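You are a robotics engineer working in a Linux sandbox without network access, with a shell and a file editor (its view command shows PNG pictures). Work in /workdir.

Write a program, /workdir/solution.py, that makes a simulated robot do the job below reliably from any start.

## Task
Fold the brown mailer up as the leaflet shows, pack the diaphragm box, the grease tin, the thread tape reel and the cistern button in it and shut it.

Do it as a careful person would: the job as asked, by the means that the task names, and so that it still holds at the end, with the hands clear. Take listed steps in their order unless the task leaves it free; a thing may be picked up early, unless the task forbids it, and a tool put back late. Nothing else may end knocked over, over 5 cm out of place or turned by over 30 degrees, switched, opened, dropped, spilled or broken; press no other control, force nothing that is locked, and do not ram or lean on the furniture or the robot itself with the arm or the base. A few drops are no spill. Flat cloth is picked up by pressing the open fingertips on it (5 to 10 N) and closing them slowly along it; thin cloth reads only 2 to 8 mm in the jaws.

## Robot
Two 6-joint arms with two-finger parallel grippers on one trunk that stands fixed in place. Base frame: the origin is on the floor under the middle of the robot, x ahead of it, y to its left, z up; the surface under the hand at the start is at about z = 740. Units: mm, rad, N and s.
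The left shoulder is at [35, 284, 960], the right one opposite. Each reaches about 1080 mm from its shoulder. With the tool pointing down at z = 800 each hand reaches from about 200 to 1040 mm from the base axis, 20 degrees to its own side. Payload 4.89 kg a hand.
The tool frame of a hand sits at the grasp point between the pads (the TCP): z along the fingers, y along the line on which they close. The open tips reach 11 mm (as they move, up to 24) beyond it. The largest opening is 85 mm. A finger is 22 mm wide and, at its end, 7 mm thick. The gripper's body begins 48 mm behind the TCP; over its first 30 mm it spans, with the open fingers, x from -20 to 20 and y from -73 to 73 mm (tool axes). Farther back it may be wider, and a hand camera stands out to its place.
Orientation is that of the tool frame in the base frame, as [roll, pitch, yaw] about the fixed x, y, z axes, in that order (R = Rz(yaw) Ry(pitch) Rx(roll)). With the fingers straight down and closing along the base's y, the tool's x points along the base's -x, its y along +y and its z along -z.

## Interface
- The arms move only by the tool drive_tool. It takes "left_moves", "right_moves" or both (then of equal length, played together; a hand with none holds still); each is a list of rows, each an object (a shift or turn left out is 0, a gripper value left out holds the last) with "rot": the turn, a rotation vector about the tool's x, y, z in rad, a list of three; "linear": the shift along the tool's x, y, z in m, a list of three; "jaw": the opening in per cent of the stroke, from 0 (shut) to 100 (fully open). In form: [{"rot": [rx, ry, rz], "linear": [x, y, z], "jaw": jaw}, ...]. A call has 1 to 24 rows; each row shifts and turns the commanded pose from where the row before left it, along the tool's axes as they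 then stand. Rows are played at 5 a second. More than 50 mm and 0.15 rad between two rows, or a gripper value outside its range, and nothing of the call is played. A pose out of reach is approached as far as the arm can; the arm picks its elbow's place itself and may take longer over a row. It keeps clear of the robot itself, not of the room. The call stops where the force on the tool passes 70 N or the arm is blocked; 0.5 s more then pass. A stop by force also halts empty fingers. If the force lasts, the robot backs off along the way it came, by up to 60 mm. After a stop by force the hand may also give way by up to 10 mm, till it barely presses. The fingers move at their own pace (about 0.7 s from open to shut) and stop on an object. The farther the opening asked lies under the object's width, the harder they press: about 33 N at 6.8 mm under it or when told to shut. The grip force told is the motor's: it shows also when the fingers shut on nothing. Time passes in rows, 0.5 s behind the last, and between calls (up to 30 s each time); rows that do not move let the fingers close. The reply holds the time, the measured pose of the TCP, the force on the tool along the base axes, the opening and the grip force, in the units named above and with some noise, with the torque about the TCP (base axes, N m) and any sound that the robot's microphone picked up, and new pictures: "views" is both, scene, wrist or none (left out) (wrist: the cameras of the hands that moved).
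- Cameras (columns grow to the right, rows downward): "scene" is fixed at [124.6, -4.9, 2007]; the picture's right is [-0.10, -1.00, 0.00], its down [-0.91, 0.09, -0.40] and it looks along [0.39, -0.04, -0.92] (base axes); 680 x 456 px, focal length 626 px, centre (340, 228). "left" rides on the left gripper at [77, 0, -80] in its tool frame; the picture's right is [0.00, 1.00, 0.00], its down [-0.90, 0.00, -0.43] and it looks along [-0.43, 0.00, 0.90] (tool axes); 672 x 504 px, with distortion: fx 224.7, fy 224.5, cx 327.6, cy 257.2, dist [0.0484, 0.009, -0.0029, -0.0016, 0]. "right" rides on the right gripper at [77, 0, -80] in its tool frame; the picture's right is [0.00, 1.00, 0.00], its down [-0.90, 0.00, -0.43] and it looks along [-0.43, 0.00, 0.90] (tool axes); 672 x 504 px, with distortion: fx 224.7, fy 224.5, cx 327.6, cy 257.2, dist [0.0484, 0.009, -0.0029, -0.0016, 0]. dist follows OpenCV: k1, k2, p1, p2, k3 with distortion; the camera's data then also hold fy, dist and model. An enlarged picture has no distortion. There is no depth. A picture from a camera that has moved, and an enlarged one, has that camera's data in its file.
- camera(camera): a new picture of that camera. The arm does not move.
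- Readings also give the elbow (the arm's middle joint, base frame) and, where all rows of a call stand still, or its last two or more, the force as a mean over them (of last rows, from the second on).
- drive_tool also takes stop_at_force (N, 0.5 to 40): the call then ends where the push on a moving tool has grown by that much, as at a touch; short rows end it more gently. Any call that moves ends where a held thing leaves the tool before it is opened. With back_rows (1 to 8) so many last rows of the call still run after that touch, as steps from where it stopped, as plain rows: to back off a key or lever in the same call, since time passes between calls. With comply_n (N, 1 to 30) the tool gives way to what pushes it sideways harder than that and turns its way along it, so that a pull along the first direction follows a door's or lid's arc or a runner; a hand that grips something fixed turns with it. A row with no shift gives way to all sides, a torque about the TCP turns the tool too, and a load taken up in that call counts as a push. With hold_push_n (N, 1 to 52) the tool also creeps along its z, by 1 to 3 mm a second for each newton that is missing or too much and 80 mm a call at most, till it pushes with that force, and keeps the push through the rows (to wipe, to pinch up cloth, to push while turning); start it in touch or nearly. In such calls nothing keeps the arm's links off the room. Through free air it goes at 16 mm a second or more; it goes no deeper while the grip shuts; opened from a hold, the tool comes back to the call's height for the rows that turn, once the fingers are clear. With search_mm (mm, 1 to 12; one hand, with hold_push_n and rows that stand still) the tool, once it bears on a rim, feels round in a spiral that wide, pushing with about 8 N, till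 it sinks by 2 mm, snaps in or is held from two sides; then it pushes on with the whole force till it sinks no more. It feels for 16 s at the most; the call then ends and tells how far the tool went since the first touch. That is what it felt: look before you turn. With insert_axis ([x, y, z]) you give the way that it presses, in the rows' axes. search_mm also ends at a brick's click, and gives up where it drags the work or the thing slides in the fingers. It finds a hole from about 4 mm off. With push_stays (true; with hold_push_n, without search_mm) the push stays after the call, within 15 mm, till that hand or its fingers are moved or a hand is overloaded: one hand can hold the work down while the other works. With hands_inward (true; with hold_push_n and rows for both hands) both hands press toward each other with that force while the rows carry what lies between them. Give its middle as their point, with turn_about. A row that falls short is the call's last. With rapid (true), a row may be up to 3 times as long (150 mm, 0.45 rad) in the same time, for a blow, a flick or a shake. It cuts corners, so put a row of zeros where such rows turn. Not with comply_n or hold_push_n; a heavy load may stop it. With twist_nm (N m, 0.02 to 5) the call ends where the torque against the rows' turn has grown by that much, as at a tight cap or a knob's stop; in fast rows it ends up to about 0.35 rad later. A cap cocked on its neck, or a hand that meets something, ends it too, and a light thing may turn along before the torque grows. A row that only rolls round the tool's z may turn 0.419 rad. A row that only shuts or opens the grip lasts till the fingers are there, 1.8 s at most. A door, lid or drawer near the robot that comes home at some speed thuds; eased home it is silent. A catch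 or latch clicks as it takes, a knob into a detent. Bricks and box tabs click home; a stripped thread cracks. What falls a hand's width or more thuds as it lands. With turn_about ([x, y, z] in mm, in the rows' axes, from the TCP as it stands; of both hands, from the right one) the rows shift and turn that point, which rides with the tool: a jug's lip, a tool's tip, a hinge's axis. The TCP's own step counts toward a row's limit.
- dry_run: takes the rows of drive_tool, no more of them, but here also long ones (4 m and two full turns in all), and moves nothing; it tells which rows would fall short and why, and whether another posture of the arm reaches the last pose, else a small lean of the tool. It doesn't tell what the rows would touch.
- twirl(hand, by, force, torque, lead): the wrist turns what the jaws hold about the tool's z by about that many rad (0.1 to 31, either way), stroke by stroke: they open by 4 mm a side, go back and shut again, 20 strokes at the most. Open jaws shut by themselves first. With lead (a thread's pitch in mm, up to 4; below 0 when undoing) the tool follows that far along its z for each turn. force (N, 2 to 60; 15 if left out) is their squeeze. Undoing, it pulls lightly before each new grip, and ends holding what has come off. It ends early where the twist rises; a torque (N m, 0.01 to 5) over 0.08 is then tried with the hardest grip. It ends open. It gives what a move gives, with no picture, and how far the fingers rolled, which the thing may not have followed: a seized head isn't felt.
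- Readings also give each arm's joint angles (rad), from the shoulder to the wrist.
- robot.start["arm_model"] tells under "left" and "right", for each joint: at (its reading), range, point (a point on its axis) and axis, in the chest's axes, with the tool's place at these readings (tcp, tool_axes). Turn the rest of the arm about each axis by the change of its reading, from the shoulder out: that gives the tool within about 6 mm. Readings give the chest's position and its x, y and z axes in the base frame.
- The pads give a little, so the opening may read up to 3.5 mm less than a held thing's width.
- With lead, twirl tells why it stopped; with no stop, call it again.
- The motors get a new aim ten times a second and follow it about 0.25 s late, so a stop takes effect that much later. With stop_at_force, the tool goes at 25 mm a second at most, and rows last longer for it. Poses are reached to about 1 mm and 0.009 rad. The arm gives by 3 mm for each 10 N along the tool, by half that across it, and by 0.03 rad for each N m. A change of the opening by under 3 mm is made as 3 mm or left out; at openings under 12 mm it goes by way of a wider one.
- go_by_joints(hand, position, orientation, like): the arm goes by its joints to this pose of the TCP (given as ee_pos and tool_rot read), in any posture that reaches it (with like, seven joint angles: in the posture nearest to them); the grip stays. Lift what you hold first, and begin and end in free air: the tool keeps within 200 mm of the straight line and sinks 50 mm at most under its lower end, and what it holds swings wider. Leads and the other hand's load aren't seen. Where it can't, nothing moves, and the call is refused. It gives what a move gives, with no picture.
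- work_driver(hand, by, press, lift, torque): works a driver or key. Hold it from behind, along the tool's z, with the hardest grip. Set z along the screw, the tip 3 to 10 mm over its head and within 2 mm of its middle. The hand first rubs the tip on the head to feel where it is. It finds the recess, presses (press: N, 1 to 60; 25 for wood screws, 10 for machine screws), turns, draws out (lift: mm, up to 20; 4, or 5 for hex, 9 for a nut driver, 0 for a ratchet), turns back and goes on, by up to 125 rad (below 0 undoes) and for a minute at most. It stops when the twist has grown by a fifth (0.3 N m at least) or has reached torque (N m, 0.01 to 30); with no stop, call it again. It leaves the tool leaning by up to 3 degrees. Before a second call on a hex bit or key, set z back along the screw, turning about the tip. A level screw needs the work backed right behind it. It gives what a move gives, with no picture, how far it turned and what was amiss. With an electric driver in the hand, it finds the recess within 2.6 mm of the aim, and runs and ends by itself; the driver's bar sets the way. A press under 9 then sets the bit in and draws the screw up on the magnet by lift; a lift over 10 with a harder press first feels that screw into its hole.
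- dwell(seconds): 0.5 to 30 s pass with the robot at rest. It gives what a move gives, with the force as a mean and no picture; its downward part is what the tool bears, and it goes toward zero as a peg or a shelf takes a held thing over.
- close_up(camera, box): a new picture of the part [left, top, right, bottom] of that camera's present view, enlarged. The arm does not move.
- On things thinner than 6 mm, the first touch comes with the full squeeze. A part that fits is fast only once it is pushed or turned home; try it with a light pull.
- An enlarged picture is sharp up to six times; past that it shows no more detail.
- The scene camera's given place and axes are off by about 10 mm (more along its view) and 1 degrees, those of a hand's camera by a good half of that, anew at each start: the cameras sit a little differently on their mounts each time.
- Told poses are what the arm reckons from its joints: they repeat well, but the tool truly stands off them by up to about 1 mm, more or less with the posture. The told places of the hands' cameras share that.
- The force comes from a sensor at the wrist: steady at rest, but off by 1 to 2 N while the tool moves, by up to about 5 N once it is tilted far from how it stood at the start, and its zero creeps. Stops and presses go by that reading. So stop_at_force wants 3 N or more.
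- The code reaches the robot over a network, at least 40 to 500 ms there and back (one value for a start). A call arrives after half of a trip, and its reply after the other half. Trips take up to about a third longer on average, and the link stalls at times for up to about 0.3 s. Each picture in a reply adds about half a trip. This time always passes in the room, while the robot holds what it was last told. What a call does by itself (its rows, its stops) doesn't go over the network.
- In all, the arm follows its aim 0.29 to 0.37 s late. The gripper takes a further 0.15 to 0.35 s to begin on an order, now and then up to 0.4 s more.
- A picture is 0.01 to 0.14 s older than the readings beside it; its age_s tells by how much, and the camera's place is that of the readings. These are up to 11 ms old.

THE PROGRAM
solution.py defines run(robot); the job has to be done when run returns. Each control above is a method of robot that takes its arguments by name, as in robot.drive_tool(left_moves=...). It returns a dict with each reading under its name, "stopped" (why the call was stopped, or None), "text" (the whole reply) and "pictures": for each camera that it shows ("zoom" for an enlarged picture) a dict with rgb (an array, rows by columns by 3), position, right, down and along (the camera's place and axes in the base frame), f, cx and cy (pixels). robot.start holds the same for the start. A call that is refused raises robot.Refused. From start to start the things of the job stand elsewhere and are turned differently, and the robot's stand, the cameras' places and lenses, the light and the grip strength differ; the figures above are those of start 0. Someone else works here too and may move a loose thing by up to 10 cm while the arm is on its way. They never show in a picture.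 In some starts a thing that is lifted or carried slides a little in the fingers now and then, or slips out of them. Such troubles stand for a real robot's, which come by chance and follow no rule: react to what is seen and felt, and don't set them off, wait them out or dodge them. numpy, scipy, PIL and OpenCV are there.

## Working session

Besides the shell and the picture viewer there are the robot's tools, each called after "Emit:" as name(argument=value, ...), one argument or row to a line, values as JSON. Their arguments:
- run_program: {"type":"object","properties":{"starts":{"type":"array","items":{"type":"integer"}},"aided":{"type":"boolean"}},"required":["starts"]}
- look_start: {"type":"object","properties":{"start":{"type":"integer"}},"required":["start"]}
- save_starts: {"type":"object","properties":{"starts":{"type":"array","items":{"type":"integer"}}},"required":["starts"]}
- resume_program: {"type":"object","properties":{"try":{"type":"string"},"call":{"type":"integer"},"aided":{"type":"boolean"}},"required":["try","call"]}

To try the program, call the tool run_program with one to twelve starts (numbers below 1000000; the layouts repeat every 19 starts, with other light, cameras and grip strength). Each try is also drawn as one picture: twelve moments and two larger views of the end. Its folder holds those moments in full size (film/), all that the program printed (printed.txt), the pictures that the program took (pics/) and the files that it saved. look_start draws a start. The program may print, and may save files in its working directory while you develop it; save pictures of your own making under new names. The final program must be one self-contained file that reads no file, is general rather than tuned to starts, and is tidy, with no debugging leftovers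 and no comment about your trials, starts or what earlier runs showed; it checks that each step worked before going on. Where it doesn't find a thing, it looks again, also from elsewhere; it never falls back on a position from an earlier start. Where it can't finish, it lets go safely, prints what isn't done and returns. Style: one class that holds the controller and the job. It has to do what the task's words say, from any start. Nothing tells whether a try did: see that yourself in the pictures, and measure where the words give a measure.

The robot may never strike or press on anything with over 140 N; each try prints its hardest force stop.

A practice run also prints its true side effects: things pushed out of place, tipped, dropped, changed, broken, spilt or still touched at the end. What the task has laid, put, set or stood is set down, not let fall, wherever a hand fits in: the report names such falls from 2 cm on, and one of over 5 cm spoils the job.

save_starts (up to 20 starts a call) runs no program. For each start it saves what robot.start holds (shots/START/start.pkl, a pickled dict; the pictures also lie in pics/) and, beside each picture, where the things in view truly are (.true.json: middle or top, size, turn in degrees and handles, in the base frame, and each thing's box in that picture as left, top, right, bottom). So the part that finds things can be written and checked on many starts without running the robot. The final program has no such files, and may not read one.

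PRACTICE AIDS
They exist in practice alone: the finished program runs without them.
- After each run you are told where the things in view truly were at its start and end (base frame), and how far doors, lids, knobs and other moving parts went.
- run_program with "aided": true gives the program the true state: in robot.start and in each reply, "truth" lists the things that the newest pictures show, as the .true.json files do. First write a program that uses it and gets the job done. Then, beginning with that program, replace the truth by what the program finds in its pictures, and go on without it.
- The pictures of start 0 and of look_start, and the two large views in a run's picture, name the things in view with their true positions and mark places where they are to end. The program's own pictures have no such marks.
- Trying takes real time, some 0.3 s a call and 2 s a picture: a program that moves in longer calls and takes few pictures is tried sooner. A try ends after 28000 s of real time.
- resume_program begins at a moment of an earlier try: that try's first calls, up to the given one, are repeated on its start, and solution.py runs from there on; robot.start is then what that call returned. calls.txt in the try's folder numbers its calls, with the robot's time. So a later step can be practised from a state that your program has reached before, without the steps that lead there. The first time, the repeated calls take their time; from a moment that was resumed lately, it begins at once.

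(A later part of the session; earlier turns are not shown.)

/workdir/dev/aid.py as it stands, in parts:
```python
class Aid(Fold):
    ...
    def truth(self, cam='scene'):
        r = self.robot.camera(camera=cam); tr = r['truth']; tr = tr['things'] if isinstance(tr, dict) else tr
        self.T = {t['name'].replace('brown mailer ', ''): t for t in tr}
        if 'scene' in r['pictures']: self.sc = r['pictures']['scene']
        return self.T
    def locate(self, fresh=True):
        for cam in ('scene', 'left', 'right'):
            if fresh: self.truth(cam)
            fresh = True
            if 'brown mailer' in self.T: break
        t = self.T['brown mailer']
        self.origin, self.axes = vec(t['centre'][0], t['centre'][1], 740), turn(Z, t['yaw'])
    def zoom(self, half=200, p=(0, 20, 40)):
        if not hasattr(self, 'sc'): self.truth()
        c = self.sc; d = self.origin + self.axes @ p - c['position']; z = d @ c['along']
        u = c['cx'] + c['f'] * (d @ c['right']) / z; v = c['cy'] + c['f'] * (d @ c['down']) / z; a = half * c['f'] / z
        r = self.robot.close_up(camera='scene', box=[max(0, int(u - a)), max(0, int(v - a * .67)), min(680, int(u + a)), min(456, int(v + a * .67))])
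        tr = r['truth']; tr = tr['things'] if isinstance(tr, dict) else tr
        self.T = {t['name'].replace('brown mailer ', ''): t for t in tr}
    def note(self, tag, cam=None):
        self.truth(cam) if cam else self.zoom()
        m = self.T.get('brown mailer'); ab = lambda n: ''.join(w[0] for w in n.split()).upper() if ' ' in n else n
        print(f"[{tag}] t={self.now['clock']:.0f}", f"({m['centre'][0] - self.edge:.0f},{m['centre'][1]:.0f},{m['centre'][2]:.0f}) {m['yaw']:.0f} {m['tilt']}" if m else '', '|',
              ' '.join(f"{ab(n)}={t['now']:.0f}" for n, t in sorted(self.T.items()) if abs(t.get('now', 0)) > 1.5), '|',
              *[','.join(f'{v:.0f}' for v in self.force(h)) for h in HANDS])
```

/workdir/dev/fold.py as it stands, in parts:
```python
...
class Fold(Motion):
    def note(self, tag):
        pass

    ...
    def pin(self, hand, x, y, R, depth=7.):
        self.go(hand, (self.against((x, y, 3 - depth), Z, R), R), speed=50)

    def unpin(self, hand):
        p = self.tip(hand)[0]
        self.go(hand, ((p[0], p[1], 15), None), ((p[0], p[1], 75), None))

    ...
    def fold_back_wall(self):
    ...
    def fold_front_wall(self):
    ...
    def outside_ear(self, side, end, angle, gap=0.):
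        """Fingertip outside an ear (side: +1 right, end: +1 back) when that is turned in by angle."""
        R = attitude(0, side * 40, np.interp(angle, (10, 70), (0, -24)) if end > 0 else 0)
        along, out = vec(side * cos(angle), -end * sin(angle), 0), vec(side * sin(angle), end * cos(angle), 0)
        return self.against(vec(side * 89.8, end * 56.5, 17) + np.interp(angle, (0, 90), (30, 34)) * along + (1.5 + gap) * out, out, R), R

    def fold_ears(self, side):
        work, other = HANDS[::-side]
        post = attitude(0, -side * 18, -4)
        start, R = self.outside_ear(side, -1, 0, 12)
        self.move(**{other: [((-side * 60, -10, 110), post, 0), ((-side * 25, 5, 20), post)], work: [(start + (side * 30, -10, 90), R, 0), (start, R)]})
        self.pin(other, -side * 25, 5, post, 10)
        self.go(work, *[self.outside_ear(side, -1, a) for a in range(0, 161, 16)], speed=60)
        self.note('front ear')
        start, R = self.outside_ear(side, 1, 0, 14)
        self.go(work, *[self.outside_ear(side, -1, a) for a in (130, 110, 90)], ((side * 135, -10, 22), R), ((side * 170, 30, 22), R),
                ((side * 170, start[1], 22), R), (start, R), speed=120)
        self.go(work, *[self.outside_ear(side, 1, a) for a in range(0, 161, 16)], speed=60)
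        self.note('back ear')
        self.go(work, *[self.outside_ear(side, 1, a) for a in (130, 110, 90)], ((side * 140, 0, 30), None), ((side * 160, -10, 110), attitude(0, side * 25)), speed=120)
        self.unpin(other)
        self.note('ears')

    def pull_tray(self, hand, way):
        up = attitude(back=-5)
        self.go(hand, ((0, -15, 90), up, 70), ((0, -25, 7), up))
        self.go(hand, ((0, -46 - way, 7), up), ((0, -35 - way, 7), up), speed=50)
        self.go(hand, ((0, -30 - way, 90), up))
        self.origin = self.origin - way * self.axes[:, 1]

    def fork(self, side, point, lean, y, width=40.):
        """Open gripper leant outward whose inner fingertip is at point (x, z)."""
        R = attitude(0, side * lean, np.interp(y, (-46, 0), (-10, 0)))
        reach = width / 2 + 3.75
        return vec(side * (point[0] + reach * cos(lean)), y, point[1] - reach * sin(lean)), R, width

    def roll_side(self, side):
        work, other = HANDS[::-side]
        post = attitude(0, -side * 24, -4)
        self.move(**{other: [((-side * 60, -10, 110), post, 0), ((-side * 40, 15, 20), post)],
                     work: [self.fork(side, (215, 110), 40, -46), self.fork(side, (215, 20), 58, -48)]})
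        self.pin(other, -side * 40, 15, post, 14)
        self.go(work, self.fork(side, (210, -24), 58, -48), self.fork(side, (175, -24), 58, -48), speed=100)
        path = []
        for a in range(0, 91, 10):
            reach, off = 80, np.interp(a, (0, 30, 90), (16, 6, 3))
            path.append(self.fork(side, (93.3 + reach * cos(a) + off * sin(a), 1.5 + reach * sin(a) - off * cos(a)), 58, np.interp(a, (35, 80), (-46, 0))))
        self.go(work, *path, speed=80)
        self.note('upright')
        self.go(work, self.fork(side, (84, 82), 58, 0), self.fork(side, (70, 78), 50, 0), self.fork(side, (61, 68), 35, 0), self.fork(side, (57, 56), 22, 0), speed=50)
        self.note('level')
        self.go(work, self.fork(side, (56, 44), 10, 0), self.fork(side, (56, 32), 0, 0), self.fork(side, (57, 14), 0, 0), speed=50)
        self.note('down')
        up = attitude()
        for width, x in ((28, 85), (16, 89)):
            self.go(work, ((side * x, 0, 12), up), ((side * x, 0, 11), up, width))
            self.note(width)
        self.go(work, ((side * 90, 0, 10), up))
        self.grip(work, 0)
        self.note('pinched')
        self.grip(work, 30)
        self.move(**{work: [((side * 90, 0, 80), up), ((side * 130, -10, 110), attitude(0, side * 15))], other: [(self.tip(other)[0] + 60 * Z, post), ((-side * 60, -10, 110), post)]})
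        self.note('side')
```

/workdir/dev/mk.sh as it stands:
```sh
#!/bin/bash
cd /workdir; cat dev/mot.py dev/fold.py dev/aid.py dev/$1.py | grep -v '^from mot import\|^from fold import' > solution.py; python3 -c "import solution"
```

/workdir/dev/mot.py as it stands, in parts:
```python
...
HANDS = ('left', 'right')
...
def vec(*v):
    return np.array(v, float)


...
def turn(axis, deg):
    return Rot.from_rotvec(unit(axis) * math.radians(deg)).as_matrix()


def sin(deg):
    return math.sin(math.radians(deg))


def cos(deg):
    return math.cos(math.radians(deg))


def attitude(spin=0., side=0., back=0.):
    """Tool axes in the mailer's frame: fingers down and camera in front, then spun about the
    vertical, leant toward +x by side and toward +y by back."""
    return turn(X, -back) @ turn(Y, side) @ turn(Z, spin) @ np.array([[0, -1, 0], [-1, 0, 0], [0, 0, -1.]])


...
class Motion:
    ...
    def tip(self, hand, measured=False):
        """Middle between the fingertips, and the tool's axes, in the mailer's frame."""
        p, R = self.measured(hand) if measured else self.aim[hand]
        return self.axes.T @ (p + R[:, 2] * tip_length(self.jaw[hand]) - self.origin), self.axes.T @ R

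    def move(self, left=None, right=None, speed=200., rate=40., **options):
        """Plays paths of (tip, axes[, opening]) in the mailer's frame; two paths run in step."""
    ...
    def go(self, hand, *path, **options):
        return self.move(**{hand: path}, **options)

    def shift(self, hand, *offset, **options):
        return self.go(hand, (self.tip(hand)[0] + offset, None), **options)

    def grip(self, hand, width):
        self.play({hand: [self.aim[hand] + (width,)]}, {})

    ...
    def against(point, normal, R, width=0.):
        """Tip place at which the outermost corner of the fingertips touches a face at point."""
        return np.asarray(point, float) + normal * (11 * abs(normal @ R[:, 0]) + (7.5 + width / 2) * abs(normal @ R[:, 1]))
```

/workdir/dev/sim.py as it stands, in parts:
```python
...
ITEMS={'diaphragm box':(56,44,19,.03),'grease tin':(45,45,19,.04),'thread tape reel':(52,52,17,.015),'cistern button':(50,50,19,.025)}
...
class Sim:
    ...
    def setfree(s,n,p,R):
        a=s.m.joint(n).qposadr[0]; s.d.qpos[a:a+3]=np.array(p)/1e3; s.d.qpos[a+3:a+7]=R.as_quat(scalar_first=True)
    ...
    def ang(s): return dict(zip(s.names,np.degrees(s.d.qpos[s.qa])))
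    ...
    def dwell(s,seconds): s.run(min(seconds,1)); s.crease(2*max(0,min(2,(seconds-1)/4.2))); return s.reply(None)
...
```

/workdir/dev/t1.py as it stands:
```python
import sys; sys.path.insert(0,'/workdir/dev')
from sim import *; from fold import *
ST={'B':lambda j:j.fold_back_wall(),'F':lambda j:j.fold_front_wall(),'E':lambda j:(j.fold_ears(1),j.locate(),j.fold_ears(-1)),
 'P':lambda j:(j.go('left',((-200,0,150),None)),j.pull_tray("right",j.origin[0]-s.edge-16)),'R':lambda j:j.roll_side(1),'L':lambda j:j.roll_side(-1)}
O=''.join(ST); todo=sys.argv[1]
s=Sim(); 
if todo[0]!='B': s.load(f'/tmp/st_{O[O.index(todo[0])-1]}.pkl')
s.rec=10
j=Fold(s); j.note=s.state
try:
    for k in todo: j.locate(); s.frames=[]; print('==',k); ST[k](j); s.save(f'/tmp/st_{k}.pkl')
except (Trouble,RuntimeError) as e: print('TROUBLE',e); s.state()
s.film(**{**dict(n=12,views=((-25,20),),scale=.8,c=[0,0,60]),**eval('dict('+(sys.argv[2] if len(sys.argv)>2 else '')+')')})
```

```bash
cd /workdir
python3 - <<'E'
s=open('dev/fold.py').read()
a=s.index("    def fold_ears(self, side):"); b=s.index("    def pull_tray(")
s=s[:a]+'''    def fold_ears(self, side):
        work, other = HANDS[::-side]
        post = attitude(0, -side * 18, -6)
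        start, R = self.outside_ear(side, -1, 0, 22)
        self.move(**{other: [((-side * 60, -10, 110), post, 0), ((-side * 25, 0, 20), post)], work: [(start + (side * 40, -10, 100), R, 0)]})
        self.pin(other, -side * 25, 0, post, 10)
        self.go(work, (start, R))
        self.go(work, *[self.outside_ear(side, -1, a) for a in range(0, 161, 16)], speed=60)
        self.note('front ear')
        start, R = self.outside_ear(side, 1, 0, 16)
        self.go(work, *[self.outside_ear(side, -1, a) for a in (130, 110, 90)], ((side * 135, -10, 22), R), ((side * 172, 30, 22), R),
                ((side * 172, start[1], 22), R), (start, R), speed=120)
        self.go(work, *[self.outside_ear(side, 1, a) for a in range(0, 161, 16)], speed=60)
        self.note('back ear')
        self.go(work, *[self.outside_ear(side, 1, a) for a in (130, 110, 90)], ((side * 140, 0, 30), None), ((side * 160, -10, 110), attitude(0, side * 25)), speed=120)
        self.unpin(other)
        self.note('ears')

'''+s[b:]
a=s.index("    def fork(self")
s=s[:a]+'''    def fork(self, side, point, lean, y, width=40.):
        """Open gripper leant outward whose inner fingertip is at point (x, z)."""
        R = attitude(0, side * lean, -10)
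        reach = width / 2 + 3.75
        return vec(side * (point[0] + reach * cos(lean)), y, point[1] - reach * sin(lean)), R, width

    def roll_side(self, side):
        work, other = HANDS[::-side]
        post = attitude(-side * 90, -side * 20, -4)
        self.move(**{other: [((-side * 60, -10, 120), post, 0), ((-side * 30, 6, 20), post)],
                     work: [self.fork(side, (215, 120), 40, -46), self.fork(side, (215, 20), 58, -48)]})
        self.pin(other, -side * 38, 6, post, 14)
        self.go(work, self.fork(side, (210, -24), 58, -48), self.fork(side, (175, -24), 58, -48), speed=100)
        path = []
        for a in range(0, 91, 10):
            reach, off = 80, np.interp(a, (0, 30, 90), (16, 6, 3))
            path.append(self.fork(side, (93.3 + reach * cos(a) + off * sin(a), 1.5 + reach * sin(a) - off * cos(a)), 58, np.interp(a, (35, 80), (-46, 0))))
        self.go(work, *path, speed=80)
        self.note('upright')
        self.go(work, self.fork(side, (84, 82), 58, 0), self.fork(side, (70, 78), 50, 0), self.fork(side, (61, 68), 40, 0), self.fork(side, (57, 56), 32, 0), speed=50)
        self.note('level')
        self.go(work, self.fork(side, (56, 44), 20, 0), self.fork(side, (56, 32), 8, 0), self.fork(side, (57, 14), 0, 0), speed=50)
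        self.note('down')
        up = attitude(back=-10)
        for width, x in ((28, 85), (16, 89)):
            self.go(work, ((side * x, 0, 12), up), ((side * x, 0, 11), up, width))
            self.note(width)
        self.go(work, ((side * 90, 0, 10), up))
        self.grip(work, 0)
        self.note('pinched')
        self.go(other, (self.tip(other)[0] + 70 * Z, post), ((-side * 90, -20, 140), attitude(0, -side * 20)))

    def let_go(self, side, way=0.):
        work = HANDS[::-side][0]
        if way:
            self.shift(work, 0, way, 0, speed=80)
            self.origin = self.origin + way * self.axes[:, 1]
        self.grip(work, 24)
        self.go(work, ((side * 90, -12, 80), None), ((side * 130, -20, 130), attitude(0, side * 15)))
        self.note('side')
'''
open('dev/fold.py','w').write(s)
s=open('dev/t1.py').read()
s=s.replace("'R':lambda j:j.roll_side(1),'L':lambda j:j.roll_side(-1)","'R':lambda j:(j.roll_side(1),j.let_go(1)),'L':lambda j:(j.roll_side(-1),j.let_go(-1,100))")
open('dev/t1.py','w').write(s)
s=open('dev/sim.py').read()
s=s.replace('''{fing}</body>\'\'\'''','''<geom name="{h}box" class="g" type="box" pos="-.05 0 -.133" size=".012 .017 .018"/>{fing}</body>\'\'\'''')
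open('dev/sim.py','w').write(s)
E
time timeout 200 python3 dev/t1.py EPRL
```

```text
== E
[front ear] t=8.5 (46.1,2.2,-0.1) yaw -92.1 tilt 0.0 | FW=79 BW=80 lid=3 RFE=154 RLW=12 | F [-0.   0.2 20.7] [ 0.8 -1.   0.2] | L.pad>base:21 R.pad>right_front_ear:2 
[back ear] t=15.1 (46.0,2.5,-0.1) yaw -92.2 tilt 0.0 | FW=79 BW=74 lid=3 RFE=80 RBE=150 RLW=12 | F [-0.   0.1 20.7] [-0.8 -1.   0.2] | L.pad>base:21 R.pad>right_front_ear:1 R.pad>right_back_ear:2 
[ears] t=18.9 (46.0,2.5,-0.0) yaw -92.2 tilt 0.0 | FW=79 BW=74 lid=3 RFE=80 RBE=78 RLW=12 | F [-0. -0.  0.] [-0.  0.  0.] | L.pad>base:21 R.pad>right_back_ear:1 
[front ear] t=27.1 (46.1,2.3,-0.1) yaw -92.2 tilt 0.0 | FW=79 BW=74 lid=3 RFE=79 RBE=78 RLW=12 LFE=154 | F [0.9 1.  0.2] [-0.  -0.3 20.7] | R.pad>base:21 L.pad>left_front_ear:2 
[back ear] t=33.7 (45.9,2.1,-0.1) yaw -92.2 tilt 0.0 | FW=79 BW=74 lid=3 RFE=79 RBE=78 RLW=12 LFE=80 LBE=150 | F [-0.7  1.   0.2] [-0.   0.  20.7] | R.pad>base:21 L.pad>left_front_ear:1 L.pad>left_back_ear:2 
[ears] t=37.5 (46.0,2.1,-0.0) yaw -92.2 tilt 0.0 | FW=79 BW=74 lid=3 RFE=79 RBE=78 RLW=12 LFE=80 LBE=78 | F [-0. -0. -0.] [-0.  0.  0.] | R.pad>base:21 L.pad>left_back_ear:1 
== P
== R
[upright] t=54.3 (14.8,4.5,-0.2) yaw -92.1 tilt 0.1 | FW=77 BW=75 lid=3 RFE=88 RBE=87 RLW=12 ROW=84 RWT=6 RIW=5 LFE=79 LBE=78 | F [ 0.1  0.3 29.2] [-0.4 -1.6 -0.1] | R.link>front_wall:0 L.pad>base:29 R.fol2>right_inner_wall:1 R.pad>right_inner_wall:2 
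[level] t=56.3 (14.8,5.0,-0.2) yaw -92.1 tilt 0.1 | FW=77 BW=76 lid=3 RFE=99 RBE=100 RLW=12 ROW=92 RWT=57 RIW=31 LFE=79 LBE=78 | F [ 0.1  0.4 29.2] [-0.3 -1.   4.3] | L.pad>base:29 R.pad>right_inner_wall:5 
[down] t=58.1 (14.9,4.8,-0.2) yaw -92.1 tilt 0.1 | FW=79 BW=79 lid=3 RFE=89 RBE=89 RLW=12 ROW=87 RWT=63 RIW=83 LFE=79 LBE=78 | F [ 0.1 -0.2 29.2] [0.1 2.6 1.1] | L.pad>base:29 R.pad>right_inner_wall:5 
[28] t=59.1 (14.8,4.4,-0.2) yaw -92.1 tilt 0.1 | FW=80 BW=79 lid=3 RFE=89 RBE=89 RLW=12 ROW=88 RWT=60 RIW=100 LFE=79 LBE=78 | F [-0.1 -0.6 29.2] [ 0.1  3.6 -1. ] | L.pad>base:29 R.pad>right_inner_wall:5 
[16] t=60.1 (14.9,4.0,-0.2) yaw -92.0 tilt 0.1 | FW=81 BW=81 lid=3 RFE=89 RBE=89 RLW=12 ROW=89 RWT=74 RIW=100 LFE=79 LBE=78 | F [ 0.1 -0.8 29.2] [ 0.2  2.9 -0.6] | L.pad>base:29 R.pad>right_inner_wall:6 R.pad>right_outer_wall:2 
[pinched] t=61.9 (14.9,3.8,-0.2) yaw -92.0 tilt 0.1 | FW=84 BW=84 lid=3 RFE=89 RBE=89 RLW=12 ROW=90 RWT=91 RIW=91 LFE=79 LBE=78 | F [-0.1 -0.4 29.2] [-0.3  1.2  0.3] | L.pad>base:29 R.pad>right_outer_wall:15 R.pad>right_inner_wall:24 
[side] t=68.0 (15.5,3.2,-0.0) yaw -92.2 tilt 0.0 | FW=84 BW=84 lid=3 RFE=89 RBE=89 RLW=12 ROW=90 RWT=90 RIW=90 LFE=79 LBE=78 | F [-0.  0.  0.] [ 0.  0. -0.] | L.pad>base:29 R.pad>right_outer_wall:21 R.pad>right_inner_wall:24 
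== L
[upright] t=78.6 (15.9,1.5,-0.2) yaw -92.4 tilt 0.2 | FW=84 BW=84 lid=3 RFE=89 RBE=89 RLW=12 ROW=90 RWT=90 RIW=90 LFE=88 LBE=88 LOW=84 LWT=6 LIW=5 | F [-0.2  1.6 -0.1] [ 0.1 -0.4 29.1] | R.pad>base:29 R.coup>lid:0 leftpalm>table:64 L.pad>left_inner_wall:2 
[level] t=80.6 (15.9,0.9,-0.3) yaw -92.4 tilt 0.2 | FW=84 BW=84 lid=3 RFE=89 RBE=89 RLW=12 ROW=90 RWT=90 RIW=90 LFE=90 LBE=90 LOW=91 LWT=65 LIW=24 | F [-0.2  1.   3.8] [-0.1 -0.6 29. ] | R.pad>base:29 L.pad>left_inner_wall:4 
[down] t=82.4 (16.0,1.1,-0.2) yaw -92.4 tilt 0.2 | FW=85 BW=84 lid=3 RFE=89 RBE=89 RLW=12 ROW=90 RWT=90 RIW=90 LFE=89 LBE=89 LOW=89 LWT=94 LIW=55 | F [-0.1 -1.5  2.5] [-0.3  0.2 29.1] | R.pad>base:29 L.pad>left_inner_wall:4 R.coup>lid:0 
[28] t=83.4 (16.0,1.4,-0.2) yaw -92.5 tilt 0.2 | FW=85 BW=84 lid=3 RFE=89 RBE=89 RLW=12 ROW=90 RWT=90 RIW=90 LFE=89 LBE=89 LOW=89 LWT=93 LIW=70 | F [-0.1 -2.7  0.5] [-0.2  0.6 29.1] | R.pad>base:29 R.coup>lid:0 L.pad>left_inner_wall:3 
[16] t=84.4 (16.1,1.8,-0.2) yaw -92.5 tilt 0.2 | FW=85 BW=84 lid=3 RFE=89 RBE=89 RLW=12 ROW=90 RWT=90 RIW=90 LFE=89 LBE=89 LOW=90 LWT=90 LIW=90 | F [-0. -0. -0.] [-0.1  0.6 29.1] | R.pad>base:29 R.coup>lid:0 L.pad>left_inner_wall:3 
[pinched] t=86.3 (16.0,1.8,-0.2) yaw -92.4 tilt 0.2 | FW=84 BW=84 lid=3 RFE=89 RBE=89 RLW=12 ROW=90 RWT=90 RIW=90 LFE=89 LBE=89 LOW=89 LWT=91 LIW=91 | F [-0.4 -1.7  0. ] [-0.3  0.4 29.1] | R.pad>base:29 L.pad>left_inner_wall:23 L.pad>left_outer_wall:19 
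[side] t=94.4 (117.1,-0.6,-0.0) yaw -92.2 tilt 0.0 | FW=84 BW=84 lid=3 RFE=89 RBE=89 RLW=12 ROW=90 RWT=90 RIW=90 LFE=89 LBE=89 LOW=90 LWT=90 LIW=90 | F [ 0. -0. -0.] [ 0. -0.  0.] | R.pad>base:29 L.pad>left_outer_wall:23 L.pad>left_inner_wall:36 
real	0m17.785s
user	0m17.207s
sys	0m0.172s
```

```bash
cd /workdir; python3 - <<'E'
s=open('dev/fold.py').read()
a=s.index("    def pull_tray("); b=s.index("    def fork(self")
s=s[:a]+'''    def slide_tray(self, x):
        """Takes the tray by its front wall and slides it, square to the table's edge, until its middle is at x."""
        R = attitude(90, 8)
        self.move(left=[((-200, -20, 150), attitude(0, -15))], right=[((60, -60, 120), R, 36), ((38, -60, 70), R), ((34, -59, 22), R)])
        self.go('right', ((34, -56.5, 22), R, 6))
        self.grip('right', 0)
        self.note('wall held')
        self.origin, self.axes = vec(x, self.origin[1], self.origin[2]), turn(Z, -90)
        self.go('right', ((34, -56.5, 22), R), speed=70)
        self.grip('right', 30)
        self.go('right', ((44, -58, 100), R))

'''+s[b:]
s=s.replace("""                     work: [self.fork(side, (215, 120), 40, -46), self.fork(side, (215, 20), 58, -48)]})""","""                     work: [self.fork(side, (220, 120), 40, -46, 0), self.fork(side, (220, 25), 58, -48, 0)]})""")
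s=s.replace("self.fork(side, (210, -24), 58, -48), self.fork(side, (175, -24), 58, -48), speed=100)","self.fork(side, (210, -20), 58, -48, 0), self.fork(side, (175, -20), 58, -48, 0), speed=100)")
s=s.replace("np.interp(a, (35, 80), (-46, 0))))","np.interp(a, (35, 80), (-46, 0)), 40 * (a > 60)))")
s+='''
    def lid_frame(self, wall, lid):
        """Moves the frame so that the lid stands upright in it, as on a square tray."""
        hinge = self.origin + self.axes @ (0, 56.5 + 47.9 * cos(wall), 1.5 + 47.9 * sin(wall))
        self.axes = self.axes @ turn(X, wall + lid - 90)
        self.origin = hinge - self.axes @ (0, 56.5, 49.4)

    def fold_wing(self, side):
        """Turns a wing in with the front finger and pinches it flat on the lid."""
        hand, R = HANDS[::-side][0], attitude(-side * 90, side * 60)
        arc = [((side * (87.4 + 27 * cos(a) + 1.5 * sin(a)), 77.5 - 27 * sin(a) + 1.5 * cos(a), 98), R, 27) for a in range(0, 91, 15)]
        self.go(hand, ((side * 150, 92, 115), R, 27), ((side * 114, 92, 98), R))
        self.go(hand, *arc, ((side * 40, 50.5, 96), R), speed=60)
        self.go(hand, ((side * 40, 54, 96), R, 12))
        self.grip(hand, 0)
        self.note('wing')

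    def outside_flap(self, angle, gap=0.):
        R, along, out = attitude(0, -30), vec(0, -sin(angle), cos(angle)), vec(0, cos(angle), sin(angle))
        return self.against(vec(-5, 56.5, 159) + 31 * along + (1.5 + gap) * out, out, R), R

    def crease_lid(self):
        R = attitude(-90, 52)
        start = self.outside_flap(0, 16)
        self.move(left=[((-200, 20, 240), start[1], 0)], right=[((190, 20, 200), R, 44), ((150, 56.5, 186), R)])
        self.go('right', ((54, 56.5, 111), R), speed=100)
        self.grip('right', 0)
        self.note('lid held')
        self.go('left', (start[0] + (-60, 0, 50), None), start)
        self.go('left', *[self.outside_flap(a) for a in range(0, 126, 15)], self.outside_flap(125), speed=60)
        self.robot.dwell(seconds=6)
        self.note('flap')
        self.go('left', *[self.outside_flap(a) for a in (105, 85, 65)], self.outside_flap(60, 20), ((-170, 70, 200), attitude(45, -45)), speed=130)
        self.fold_wing(-1)
        self.grip('right', 30)
        self.go('right', ((150, 56.5, 170), R))
        self.fold_wing(1)
        self.move(*[[((side * 40, 50.5, 96), None, 27), ((side * 40, 50.5, 96), None), ((side * 140, 50.5, 120), None), ((side * 190, 10, 170), attitude(-side * 45, side * 30))] for side in (-1, 1)], speed=100)
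        self.note('creased')

    def on_lid(self, angle, reach=None, gap=0.):
        R, along, out = attitude(0, 18), vec(0, -sin(angle), cos(angle)), vec(0, cos(angle), sin(angle))
        reach = np.interp(angle, (0, 20, 40, 60), (100, 98, 84, 55)) if reach is None else reach
        return self.against(vec(35, 56.5, 49.4) + reach * along + (1.5 + gap) * out, out, R), R

    def shut(self):
        horn = attitude(0, -15, -35)
        edge = lambda y, z: (vec(-30, y - 11 * cos(35), z - 11 * sin(35)), horn)
        start = self.on_lid(-8, gap=18)
        self.move(left=[((-130, -80, 130), attitude(0, -15, -20), 0), edge(-75, 60), edge(-62, 40)], right=[((150, 70, 230), start[1], 0), (start[0] + 55 * Z, None), start])
        self.go('right', *[self.on_lid(a) for a in range(-8, 49, 8)], speed=70)
        self.note('half')
        self.go('left', edge(-64, 60), edge(-52, 60), speed=60)
        self.go('right', *[self.on_lid(a) for a in range(52, 83, 5)], speed=30)
        self.note('entered')
        self.go('left', edge(-75, 62), ((-130, -90, 130), attitude(0, -15, -20)))
        self.go('right', self.on_lid(86), self.on_lid(90), self.on_lid(90, gap=-3), speed=25)
        self.robot.dwell(seconds=8)
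        self.note('pressed')
        self.go('right', self.on_lid(90, gap=10), ((150, -40, 170), None))
        self.note('shut')
'''
open('dev/fold.py','w').write(s)
s=open('dev/t1.py').read()
s=s.replace("""lambda j:(j.go('left',((-200,0,150),None)),j.pull_tray("right",j.origin[0]-s.edge-16))""","lambda j:j.slide_tray(s.edge+16)")
s=s.replace("j.let_go(-1,100))}","j.let_go(-1,100)),'C':lambda j:(j.lid_frame(s.ang()['back wall'],s.ang()['lid']),j.crease_lid()),'S':lambda j:(fill(),j.shut())}\ndef fill():\n    for n,p in zip(ITEMS,((-33,31),(36,30),(-35,-19),(33,-19))): s.setfree(n,j.origin+j.axes@vec(*p,13),Rot.from_matrix(j.axes))\n")
open('dev/t1.py','w').write(s)
E
time timeout 300 python3 dev/t1.py PRLCS | grep -v "^\[\(28\|16\|level\|down\)"
```

```text
== P
[wall held] t=6.1 (46.1,1.6,-0.0) yaw -92.2 tilt 0.0 | FW=90 BW=75 lid=3 RFE=79 RBE=78 RLW=12 LFE=80 LBE=78 | F [0. 0. 0.] [ 0.2 -0.   0.2] | R.pad>front_wall:18 
== R
[upright] t=19.8 (16.6,3.0,-0.2) yaw -89.9 tilt 0.1 | FW=82 BW=76 lid=3 RFE=88 RBE=88 RLW=12 ROW=84 RWT=6 RIW=5 LFE=79 LBE=78 | F [ 0.3  0.3 29.2] [-0.3 -1.6 -0.1] | R.pad>front_wall:17 L.pad>base:29 R.fol2>right_inner_wall:2 R.pad>right_inner_wall:2 
[pinched] t=27.5 (16.7,2.5,-0.2) yaw -89.9 tilt 0.1 | FW=84 BW=84 lid=3 RFE=89 RBE=89 RLW=12 ROW=89 RWT=91 RIW=91 LFE=79 LBE=78 | F [-0.  -0.1 29.2] [-0.3  0.5  0.1] | L.pad>base:29 R.pad>right_inner_wall:23 R.pad>right_outer_wall:15 
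[side] t=33.6 (17.3,1.7,-0.0) yaw -90.0 tilt 0.0 | FW=84 BW=84 lid=3 RFE=89 RBE=89 RLW=12 ROW=90 RWT=90 RIW=90 LFE=79 LBE=78 | F [-0.  0. -0.] [ 0.  0. -0.] | L.pad>base:29 R.pad>right_outer_wall:19 R.pad>right_inner_wall:28 
== L
[upright] t=43.8 (17.7,0.0,-0.2) yaw -90.2 tilt 0.1 | FW=84 BW=84 lid=3 RFE=89 RBE=89 RLW=12 ROW=90 RWT=90 RIW=90 LFE=88 LBE=88 LOW=84 LWT=6 LIW=5 | F [-0.3  1.5 -0.1] [ 0.1 -0.4 29.1] | R.pad>base:29 R.coup>lid:0 L.fol2>left_inner_wall:2 L.pad>left_inner_wall:2 
[pinched] t=51.4 (17.8,0.4,-0.2) yaw -90.2 tilt 0.1 | FW=84 BW=84 lid=3 RFE=89 RBE=89 RLW=12 ROW=90 RWT=90 RIW=90 LFE=89 LBE=89 LOW=89 LWT=91 LIW=91 | F [-0.3 -2.5  0.2] [-0.1  0.3 29.1] | R.pad>base:29 L.pad>left_inner_wall:23 L.pad>left_outer_wall:18 
[side] t=59.5 (118.8,1.7,-0.0) yaw -90.0 tilt 0.0 | FW=84 BW=84 lid=3 RFE=89 RBE=89 RLW=12 ROW=90 RWT=90 RIW=90 LFE=89 LBE=89 LOW=90 LWT=90 LIW=90 | F [ 0. -0. -0.] [0. 0. 0.] | R.pad>base:29 L.pad>left_outer_wall:23 L.pad>left_inner_wall:28 
== C
[lid held] t=66.2 (118.6,1.7,-0.0) yaw -89.9 tilt 0.0 | FW=84 BW=84 lid=3 RFE=89 RBE=89 ROW=90 RWT=90 RIW=90 LFE=89 LBE=89 LOW=90 LWT=90 LIW=90 | F [-0. -0.  0.] [-0.1 -0.   0.1] | R.link>right_lid_wing:0 R.pad>lid:17 R.pad>right_lid_wing:5 
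[flap] t=72.2 (115.8,1.7,4.6) yaw -90.0 tilt 4.8 | FW=84 BW=84 lid=9 TF=110 RFE=89 RBE=89 ROW=90 RWT=90 RIW=90 LFE=89 LBE=89 LOW=90 LWT=90 LIW=90 | F [-1.5  0.3 10.6] [ 1.5 -0.7 -2.3] | R.pad>lid:28 R.pad>right_lid_wing:5 L.pad>tuck_flap:14 R.link>tuck_flap:8 
[wing] t=82.2 (118.3,1.8,0.1) yaw -89.8 tilt 0.1 | FW=84 BW=84 lid=3 TF=61 RFE=89 RBE=89 ROW=90 RWT=90 RIW=90 LFE=89 LBE=89 LLW=175 LOW=90 LWT=90 LIW=90 | F [ 0.8 -0.4 -0. ] [-0.8  0.5 -0.2] | R.pad>lid:22 L.pad>tuck_flap:10 R.link>tuck_flap:7 R.pad>right_lid_wing:5 L.pad>left_lid_wing:46 L.pad>lid:21 
[wing] t=91.1 (117.7,3.3,-0.0) yaw -90.1 tilt 0.0 | FW=84 BW=84 lid=3 TF=60 RFE=89 RBE=89 RLW=176 ROW=90 RWT=90 RIW=90 LFE=89 LBE=89 LLW=176 LOW=90 LWT=90 LIW=90 | F [ 0.1 -0.5  0.5] [-0.1  0.5 -0.1] | L.pad>lid:26 R.pad>lid:21 R.pad>right_lid_wing:45 L.pad>left_lid_wing:44 R.link>right_lid_wing:0 
[creased] t=94.7 (121.1,-185.0,50.6) yaw -56.2 tilt 29.0 | FW=84 BW=84 lid=3 TF=60 RFE=89 RBE=89 RLW=145 ROW=90 RWT=90 RIW=90 LFE=89 LBE=89 LLW=105 LOW=90 LWT=90 LIW=90 | F [-0.  0. -0.] [-0.   0.  -0.3] | L.pad>lid:21 R.pad>lid:21 R.pad>right_lid_wing:44 L.pad>left_lid_wing:44 R.link>lid:0 
== S
TROUBLE force passed 70 N
[] t=101.2 (243.2,-218.0,100.4) yaw -32.3 tilt 76.1 | FW=84 BW=85 lid=32 TF=60 RFE=89 RBE=89 RLW=176 ROW=90 RWT=90 RIW=90 LFE=89 LBE=89 LLW=105 LOW=90 LWT=90 LIW=90 | F [-0.  0. -0.] [ 0.   0.2 -0.2] | R.pad>lid:49 R.pad>right_lid_wing:50 R.link>lid:0 R.link>tuck_flap:0 R.coup>right_wall_top:24 R.fol>right_wall_top:13 R.fol>right_outer_wall:5 
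real	0m21.764s
user	0m21.122s
sys	0m0.203s
```

```bash
cd /workdir; python3 - <<'E'
s=open('dev/fold.py').read()
s=s.replace("R = attitude(-90, 52)","R = attitude(-90, 55)").replace("((150, 56.5, 186), R)])","((150, 56.5, 175), R)])").replace("((54, 56.5, 111), R)","((61, 56.5, 112), R)")
a=s.index("        self.move(*[[((side * 40, 50.5"); b=s.index("        self.note('creased')")
s=s[:a]+'''        self.move(*[[((side * 42, 58.5 - width / 2, 97), None, width) for width in range(16, 45, 4)] + [((side * 42, 36.5, 97), None, 70)] for side in (-1, 1)])
        self.move(*[[((side * 140, 36.5, 120), None), ((side * 190, 10, 170), attitude(-side * 45, side * 30))] for side in (-1, 1)])
'''+s[b:]
open('dev/fold.py','w').write(s)
s=open('dev/t1.py').read()
s=s.replace("'C':lambda j:(j.lid_frame","'C':lambda j:(fill(),j.lid_frame").replace("(fill(),j.shut())","j.shut()")
open('dev/t1.py','w').write(s)
E
time timeout 300 python3 dev/t1.py CS "n=16,views=((-70,12),),scale=1,c=[0,0,80]" | sed 's/RFE=89 RBE=89//; s/.OW=90 .WT=90 .IW=90//g; s/LFE=89 LBE=89//'
```

```text
== C
[lid held] t=7.2 (118.5,1.6,-0.0) yaw -89.9 tilt 0.0 | FW=84 BW=84 lid=3     | F [ 0. -0. -0.] [-0.1 -0.   0.1] | R.link>right_lid_wing:0 R.pad>lid:16 R.pad>right_lid_wing:5 
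[flap] t=13.2 (116.8,1.3,1.5) yaw -89.6 tilt 1.6 | FW=84 BW=84 lid=5 TF=117     | F [-1.8  0.1  6.4] [ 0.7 -0.1 -0.4] | R.pad>lid:27 R.pad>right_lid_wing:7 L.pad>tuck_flap:11 
[wing] t=23.2 (118.3,1.5,-0.0) yaw -89.8 tilt 0.0 | FW=84 BW=84 lid=3 TF=65    LLW=175  | F [ 0.7 -0.4 -0.2] [-0.6  0.4  0.1] | R.pad>lid:21 L.pad>tuck_flap:6 R.pad>right_lid_wing:6 L.pad>left_lid_wing:45 L.pad>lid:21 
[wing] t=31.9 (117.7,2.7,-0.0) yaw -90.1 tilt 0.0 | FW=84 BW=84 lid=3 TF=65  RLW=175   LLW=176  | F [-0.2 -0.5  0. ] [-0.4  0.5 -0.1] | L.pad>lid:25 R.pad>lid:21 R.pad>right_lid_wing:45 L.pad>left_lid_wing:44 
[creased] t=36.9 (117.8,2.5,-0.0) yaw -89.6 tilt 0.0 | FW=84 BW=84 lid=4 TF=64  RLW=95   LLW=105  | F [-0.  0.  0.] [ 0. -0.  0.] | L.pad>lid:21 R.pad>lid:20 R.pad>right_lid_wing:44 L.pad>left_lid_wing:44 L.link>lid:1 R.link>lid:1 
== S
[half] t=43.1 (117.7,2.3,-0.0) yaw -90.2 tilt 0.0 | FW=85 BW=92 lid=45 TF=64  RLW=95   LLW=105  | F [-0.6  0.  -0.1] [0.8 0.  2.3] | L.pad>front_wall:1 R.pad>lid:3 
[entered] t=46.9 (130.2,-1.6,-0.1) yaw -99.6 tilt 0.0 | FW=85 BW=92 lid=76 TF=-9  RLW=94   LLW=105  | F [-4.4  1.7 -3.1] [ 5.1 -1.2 10.7] | L.pad>front_wall:1 R.pad>lid:13 L.link>tuck_flap:7 L.pad>tuck_flap:6 
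[pressed] t=50.7 (130.2,-1.5,-0.1) yaw -100.2 tilt 0.0 | FW=92 BW=92 lid=86 TF=50  RLW=94   LLW=105  | F [-0. -0. -0.] [ 0.4 -0.1 11.2] | R.pad>lid:12 L.pad>tuck_flap:6 
[shut] t=52.5 (130.1,-1.6,-0.0) yaw -100.2 tilt 0.0 | FW=87 BW=87 lid=49 TF=58  RLW=94   LLW=105  | F [-0. -0. -0.] [0. 0. 0.] | R.pad>lid:11 
real	0m13.970s
user	0m13.886s
sys	0m0.109s
```

View /tmp/f.png

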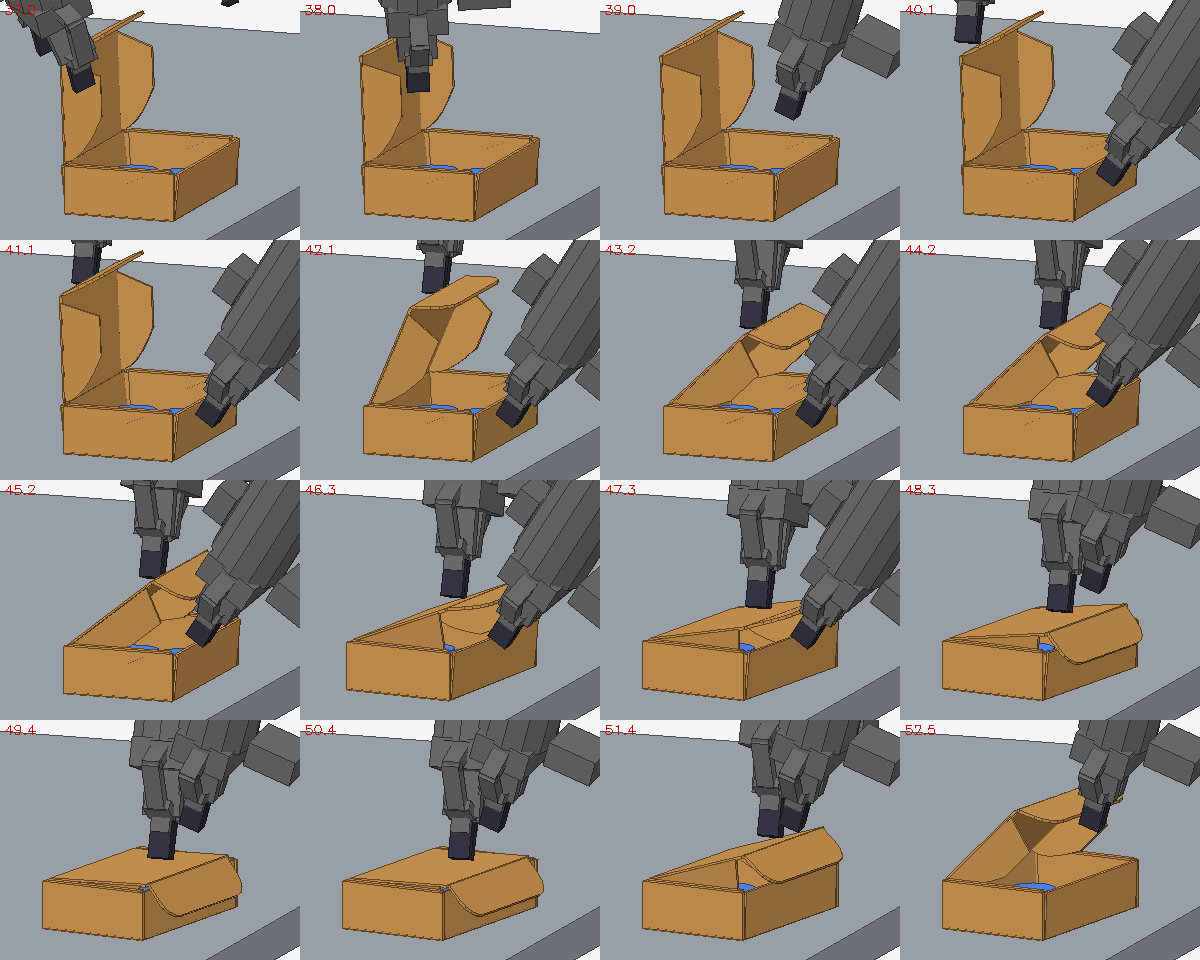

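```bash
cd /workdir; python3 - <<'E'
s=open('dev/fold.py').read()
a=s.index("    def on_lid(")
s=s[:a]+'''    def on_lid(self, angle, reach=None, gap=0.):
        R, along, out = attitude(0, 22), vec(0, -sin(angle), cos(angle)), vec(0, cos(angle), sin(angle))
        reach = np.interp(angle, (0, 20, 40, 60), (100, 98, 84, 55)) if reach is None else reach
        return self.against(vec(8, 56.5, 49.4) + reach * along + (1.5 + gap) * out, out, R), R

    def on_flap(self, lid, flap, reach=30., gap=0.):
        R, angle = attitude(0, -18, -33), lid + flap
        along, out = vec(0, -sin(angle), cos(angle)), vec(0, cos(angle), sin(angle))
        return self.against(vec(-8, 56.5 - 109.6 * sin(lid), 49.4 + 109.6 * cos(lid)) + reach * along + (1.5 + gap) * out, out, R), R

    def shut(self):
        start, (above, R) = self.on_lid(-8, gap=18), self.on_flap(60, 55, gap=14)
        self.move(left=[((-130, -80, 130), attitude(0, -18, -20), 0), ((-20, -85, 55), R), ((-8, -72, 32), R)],
                  right=[((150, 70, 230), start[1], 0), (start[0] + 55 * Z, None), start])
        self.go('right', *[self.on_lid(a) for a in range(-8, 41, 8)], speed=70)
        self.go('left', ((-20, -125, 50), R), ((-20, -125, above[2]), R))
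        self.go('right', self.on_lid(50), self.on_lid(60), speed=50)
        self.note('half')
        self.go('left', (above, R), *[self.on_flap(60, a) for a in range(60, 111, 10)], self.on_flap(60, 112), speed=60)
        self.note('flap in')
        steps = ((65, 110, 30), (70, 107, 26), (75, 104, 19), (79, 101, 12))
        self.move(left=[self.on_flap(*step) for step in steps], right=[self.on_lid(step[0] + 1) for step in steps], speed=30)
        self.note('entered')
        self.go('left', ((-15, -85, 68), R), ((-130, -90, 130), attitude(0, -18, -20)))
        self.go('right', self.on_lid(86), self.on_lid(90), self.on_lid(90, gap=-3), speed=25)
        self.robot.dwell(seconds=8)
        self.note('pressed')
        self.go('right', self.on_lid(90, gap=10), ((150, -40, 170), None))
        self.note('shut')
        self.robot.dwell(seconds=8)
        self.note('later')
'''
open('dev/fold.py','w').write(s)
E
time timeout 300 python3 dev/t1.py S "n=12,views=((-70,12),),scale=1,c=[0,0,80]" | sed 's/RFE=89 RBE=89//; s/.OW=90 .WT=90 .IW=90//g; s/LFE=89 LBE=89//'
```

```text
== S
[half] t=9.3 (116.9,2.4,-0.0) yaw -89.8 tilt 0.0 | FW=84 BW=92 lid=56 TF=64  RLW=94   LLW=105  | F [-0. -0. -0.] [0.3 0.2 3. ] | L.pad>front_wall:1 R.pad>lid:3 
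[flap in] t=12.5 (129.7,0.8,-0.0) yaw -92.3 tilt 0.0 | FW=84 BW=92 lid=62 TF=81  RLW=94   LLW=105  | F [-1.9  0.2  1.5] [0.6 0.1 0.5] | R.pad>lid:3 L.pad>tuck_flap:3 
[entered] t=14.1 (129.0,0.7,-0.0) yaw -92.4 tilt 0.0 | FW=84 BW=92 lid=79 TF=66  RLW=94   LLW=105  | F [-0.  0.  0.] [1.  0.2 2.1] | R.pad>lid:2 L.pad>tuck_flap:2 
[pressed] t=18.1 (128.6,0.7,-0.1) yaw -92.5 tilt 0.0 | FW=92 BW=92 lid=86 TF=50  RLW=94   LLW=105  | F [-0.  0. -0.] [ 0.4  0.1 11.4] | R.pad>lid:12 
[shut] t=20.1 (128.5,0.7,-0.0) yaw -92.5 tilt 0.0 | FW=87 BW=86 lid=49 TF=58  RLW=94   LLW=105  | F [0. 0. 0.] [0. 0. 0.] | R.pad>lid:11 
[later] t=21.1 (128.5,0.7,-0.0) yaw -92.5 tilt 0.0 | FW=87 BW=86 lid=49 TF=58  RLW=94   LLW=105  | F [ 0.  0. -0.] [0. 0. 0.] |  
real	0m5.715s
user	0m5.789s
sys	0m0.078s
```

```bash
cd /workdir; python3 - <<'E'
s=open('dev/fold.py').read()
a=s.index("    def on_lid("); b=s.index("    def on_flap(")
s=s[:a]+'''    def on_lid(self, angle, gap=0.):
        """Open hand with its front finger on the lid; from 60 degrees on its rear finger backs the back wall."""
        lean = np.interp(angle, (0, 60, 90), (15, 40, 10))
        along, out, across = vec(0, -sin(angle), cos(angle)), vec(0, cos(angle), sin(angle)), vec(0, cos(lean), -sin(lean))
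        reach = np.interp(angle, (0, 20, 40, 60, 90), (100, 96, 76, 39, 43))
        tip = vec(0, 56.5, 49.4) + reach * along + (1.5 + gap) * out + across * (23 + 7.5 * (out @ across > 0))
        return tip, attitude(-90, 0, lean), 46

'''+s[b:]
s=s.replace("right=[((150, 70, 230), start[1], 0), (start[0] + 55 * Z, None), start])","right=[((170, 90, 220), start[1], 46), (start[0] + (0, 15, 45), None), start])")
s=s.replace("self.on_flap(60, 55, gap=14)","self.on_flap(58, 55, gap=14)").replace("vec(-8, 56.5 - 109.6","vec(0, 56.5 - 109.6").replace("((-8, -72, 32), R)","((0, -72, 32), R)")
s=s.replace("self.go('right', self.on_lid(86), self.on_lid(90), self.on_lid(90, gap=-3), speed=25)","self.go('right', self.on_lid(86), self.on_lid(90), self.on_lid(90, gap=-2), speed=25)")
open('dev/fold.py','w').write(s)
E
time timeout 300 python3 dev/t1.py S "n=12,views=((-80,8),),scale=1,c=[0,0,80]" | sed 's/RFE=89 RBE=89//; s/.OW=90 .WT=90 .IW=90//g; s/LFE=89 LBE=89//'
```

```text
== S
[half] t=10.3 (116.9,2.5,-0.0) yaw -89.6 tilt 0.0 | FW=84 BW=92 lid=53 TF=64  RLW=94   LLW=105  | F [ 0. -0. -0.] [0.8 0.  5. ] | R.pad>lid:2 L.pad>front_wall:1 
[flap in] t=13.5 (119.9,2.5,-0.0) yaw -89.8 tilt 0.0 | FW=84 BW=92 lid=58 TF=104  RLW=94   LLW=105  | F [-4.1  0.1  2.2] [ 2.4 -0.   0.8] | R.pad>lid:2 L.pad>tuck_flap:5 R.pad>back_wall:2 
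[entered] t=15.1 (119.3,2.4,-0.1) yaw -89.8 tilt 0.0 | FW=84 BW=92 lid=73 TF=96  RLW=94   LLW=105  | F [-1.2  0.1 -0.4] [ 3.9 -0.   6.6] | R.pad>back_wall:1 R.pad>lid:5 L.pad>tuck_flap:4 
[pressed] t=18.9 (118.3,2.4,-0.0) yaw -89.8 tilt 0.0 | FW=84 BW=92 lid=89 TF=90  RLW=94   LLW=105  | F [ 0. -0.  0.] [0.3 0.  4. ] | R.pad>lid:4 L.pad>tuck_flap:1 
[shut] t=20.9 (118.3,2.4,-0.0) yaw -89.8 tilt 0.0 | FW=84 BW=92 lid=88 TF=91  RLW=94   LLW=105  | F [-0. -0. -0.] [0. 0. 0.] | R.pad>lid:2 
[later] t=21.9 (118.3,2.4,-0.0) yaw -89.8 tilt 0.0 | FW=84 BW=92 lid=87 TF=91  RLW=94   LLW=105  | F [-0. -0.  0.] [0. 0. 0.] |  
real	0m5.710s
user	0m5.652s
sys	0m0.129s
```

View /tmp/f.png

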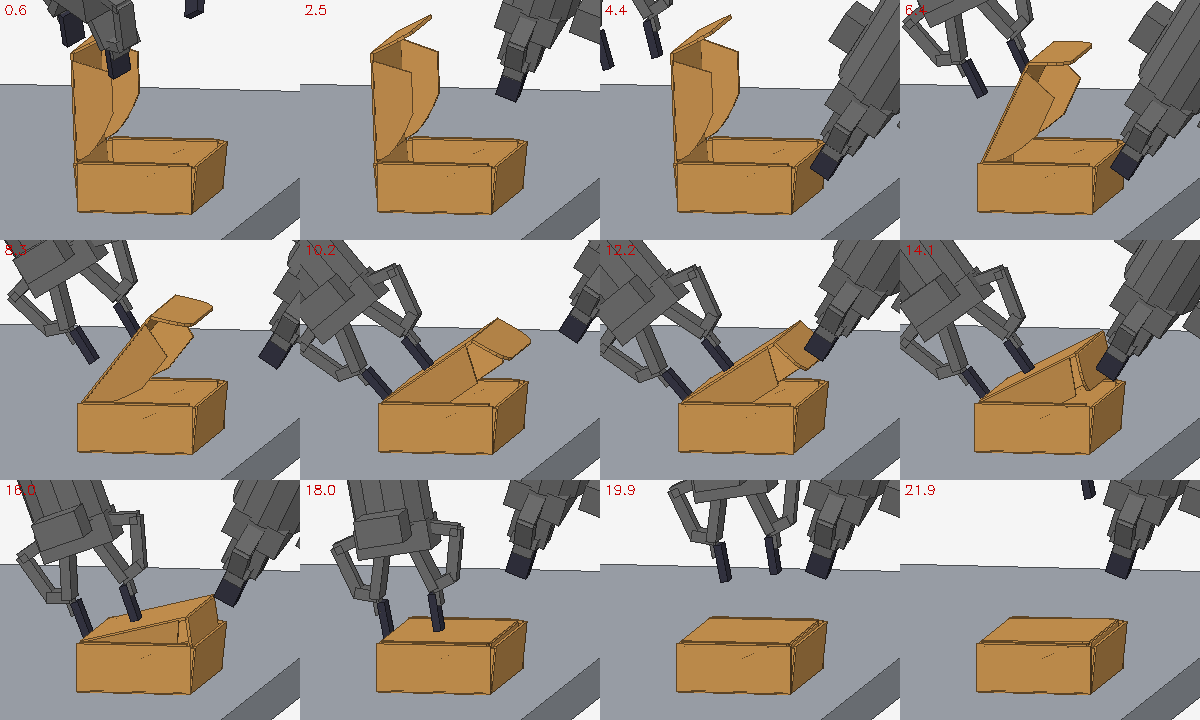

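```bash
cd /workdir; cat > dev/e9.py <<'E'
def run(robot):
    j = Aid(robot)
    try:
        j.locate(); j.fold_back_wall()
        j.locate(False); j.fold_front_wall()
        j.locate(); j.fold_ears(1)
        j.locate(False); j.fold_ears(-1)
        j.locate(False); j.slide_tray(j.edge + 16)
        j.locate(); j.roll_side(1); j.let_go(1)
        j.locate(); j.roll_side(-1); j.let_go(-1, 90)
    except Trouble as e:
        print('TROUBLE', e); j.note('x')
E
python3 - <<'E'
s=open('/workdir/dev/aid.py').read()
s=s.replace("        self.truth(cam) if cam else self.zoom()\n","        if tag in ('pressed', 'front ear', 'back ear', 'wall held', 28): return\n        if tag in ('level', 'down', 16, 'pinched'): cam = 'right' if self.tip('right')[0][0] > 60 else 'left'\n        self.truth(cam) if cam else self.zoom()\n")
open('/workdir/dev/aid.py','w').write(s)
E
dev/mk.sh e9
```

```text
(no output)
```

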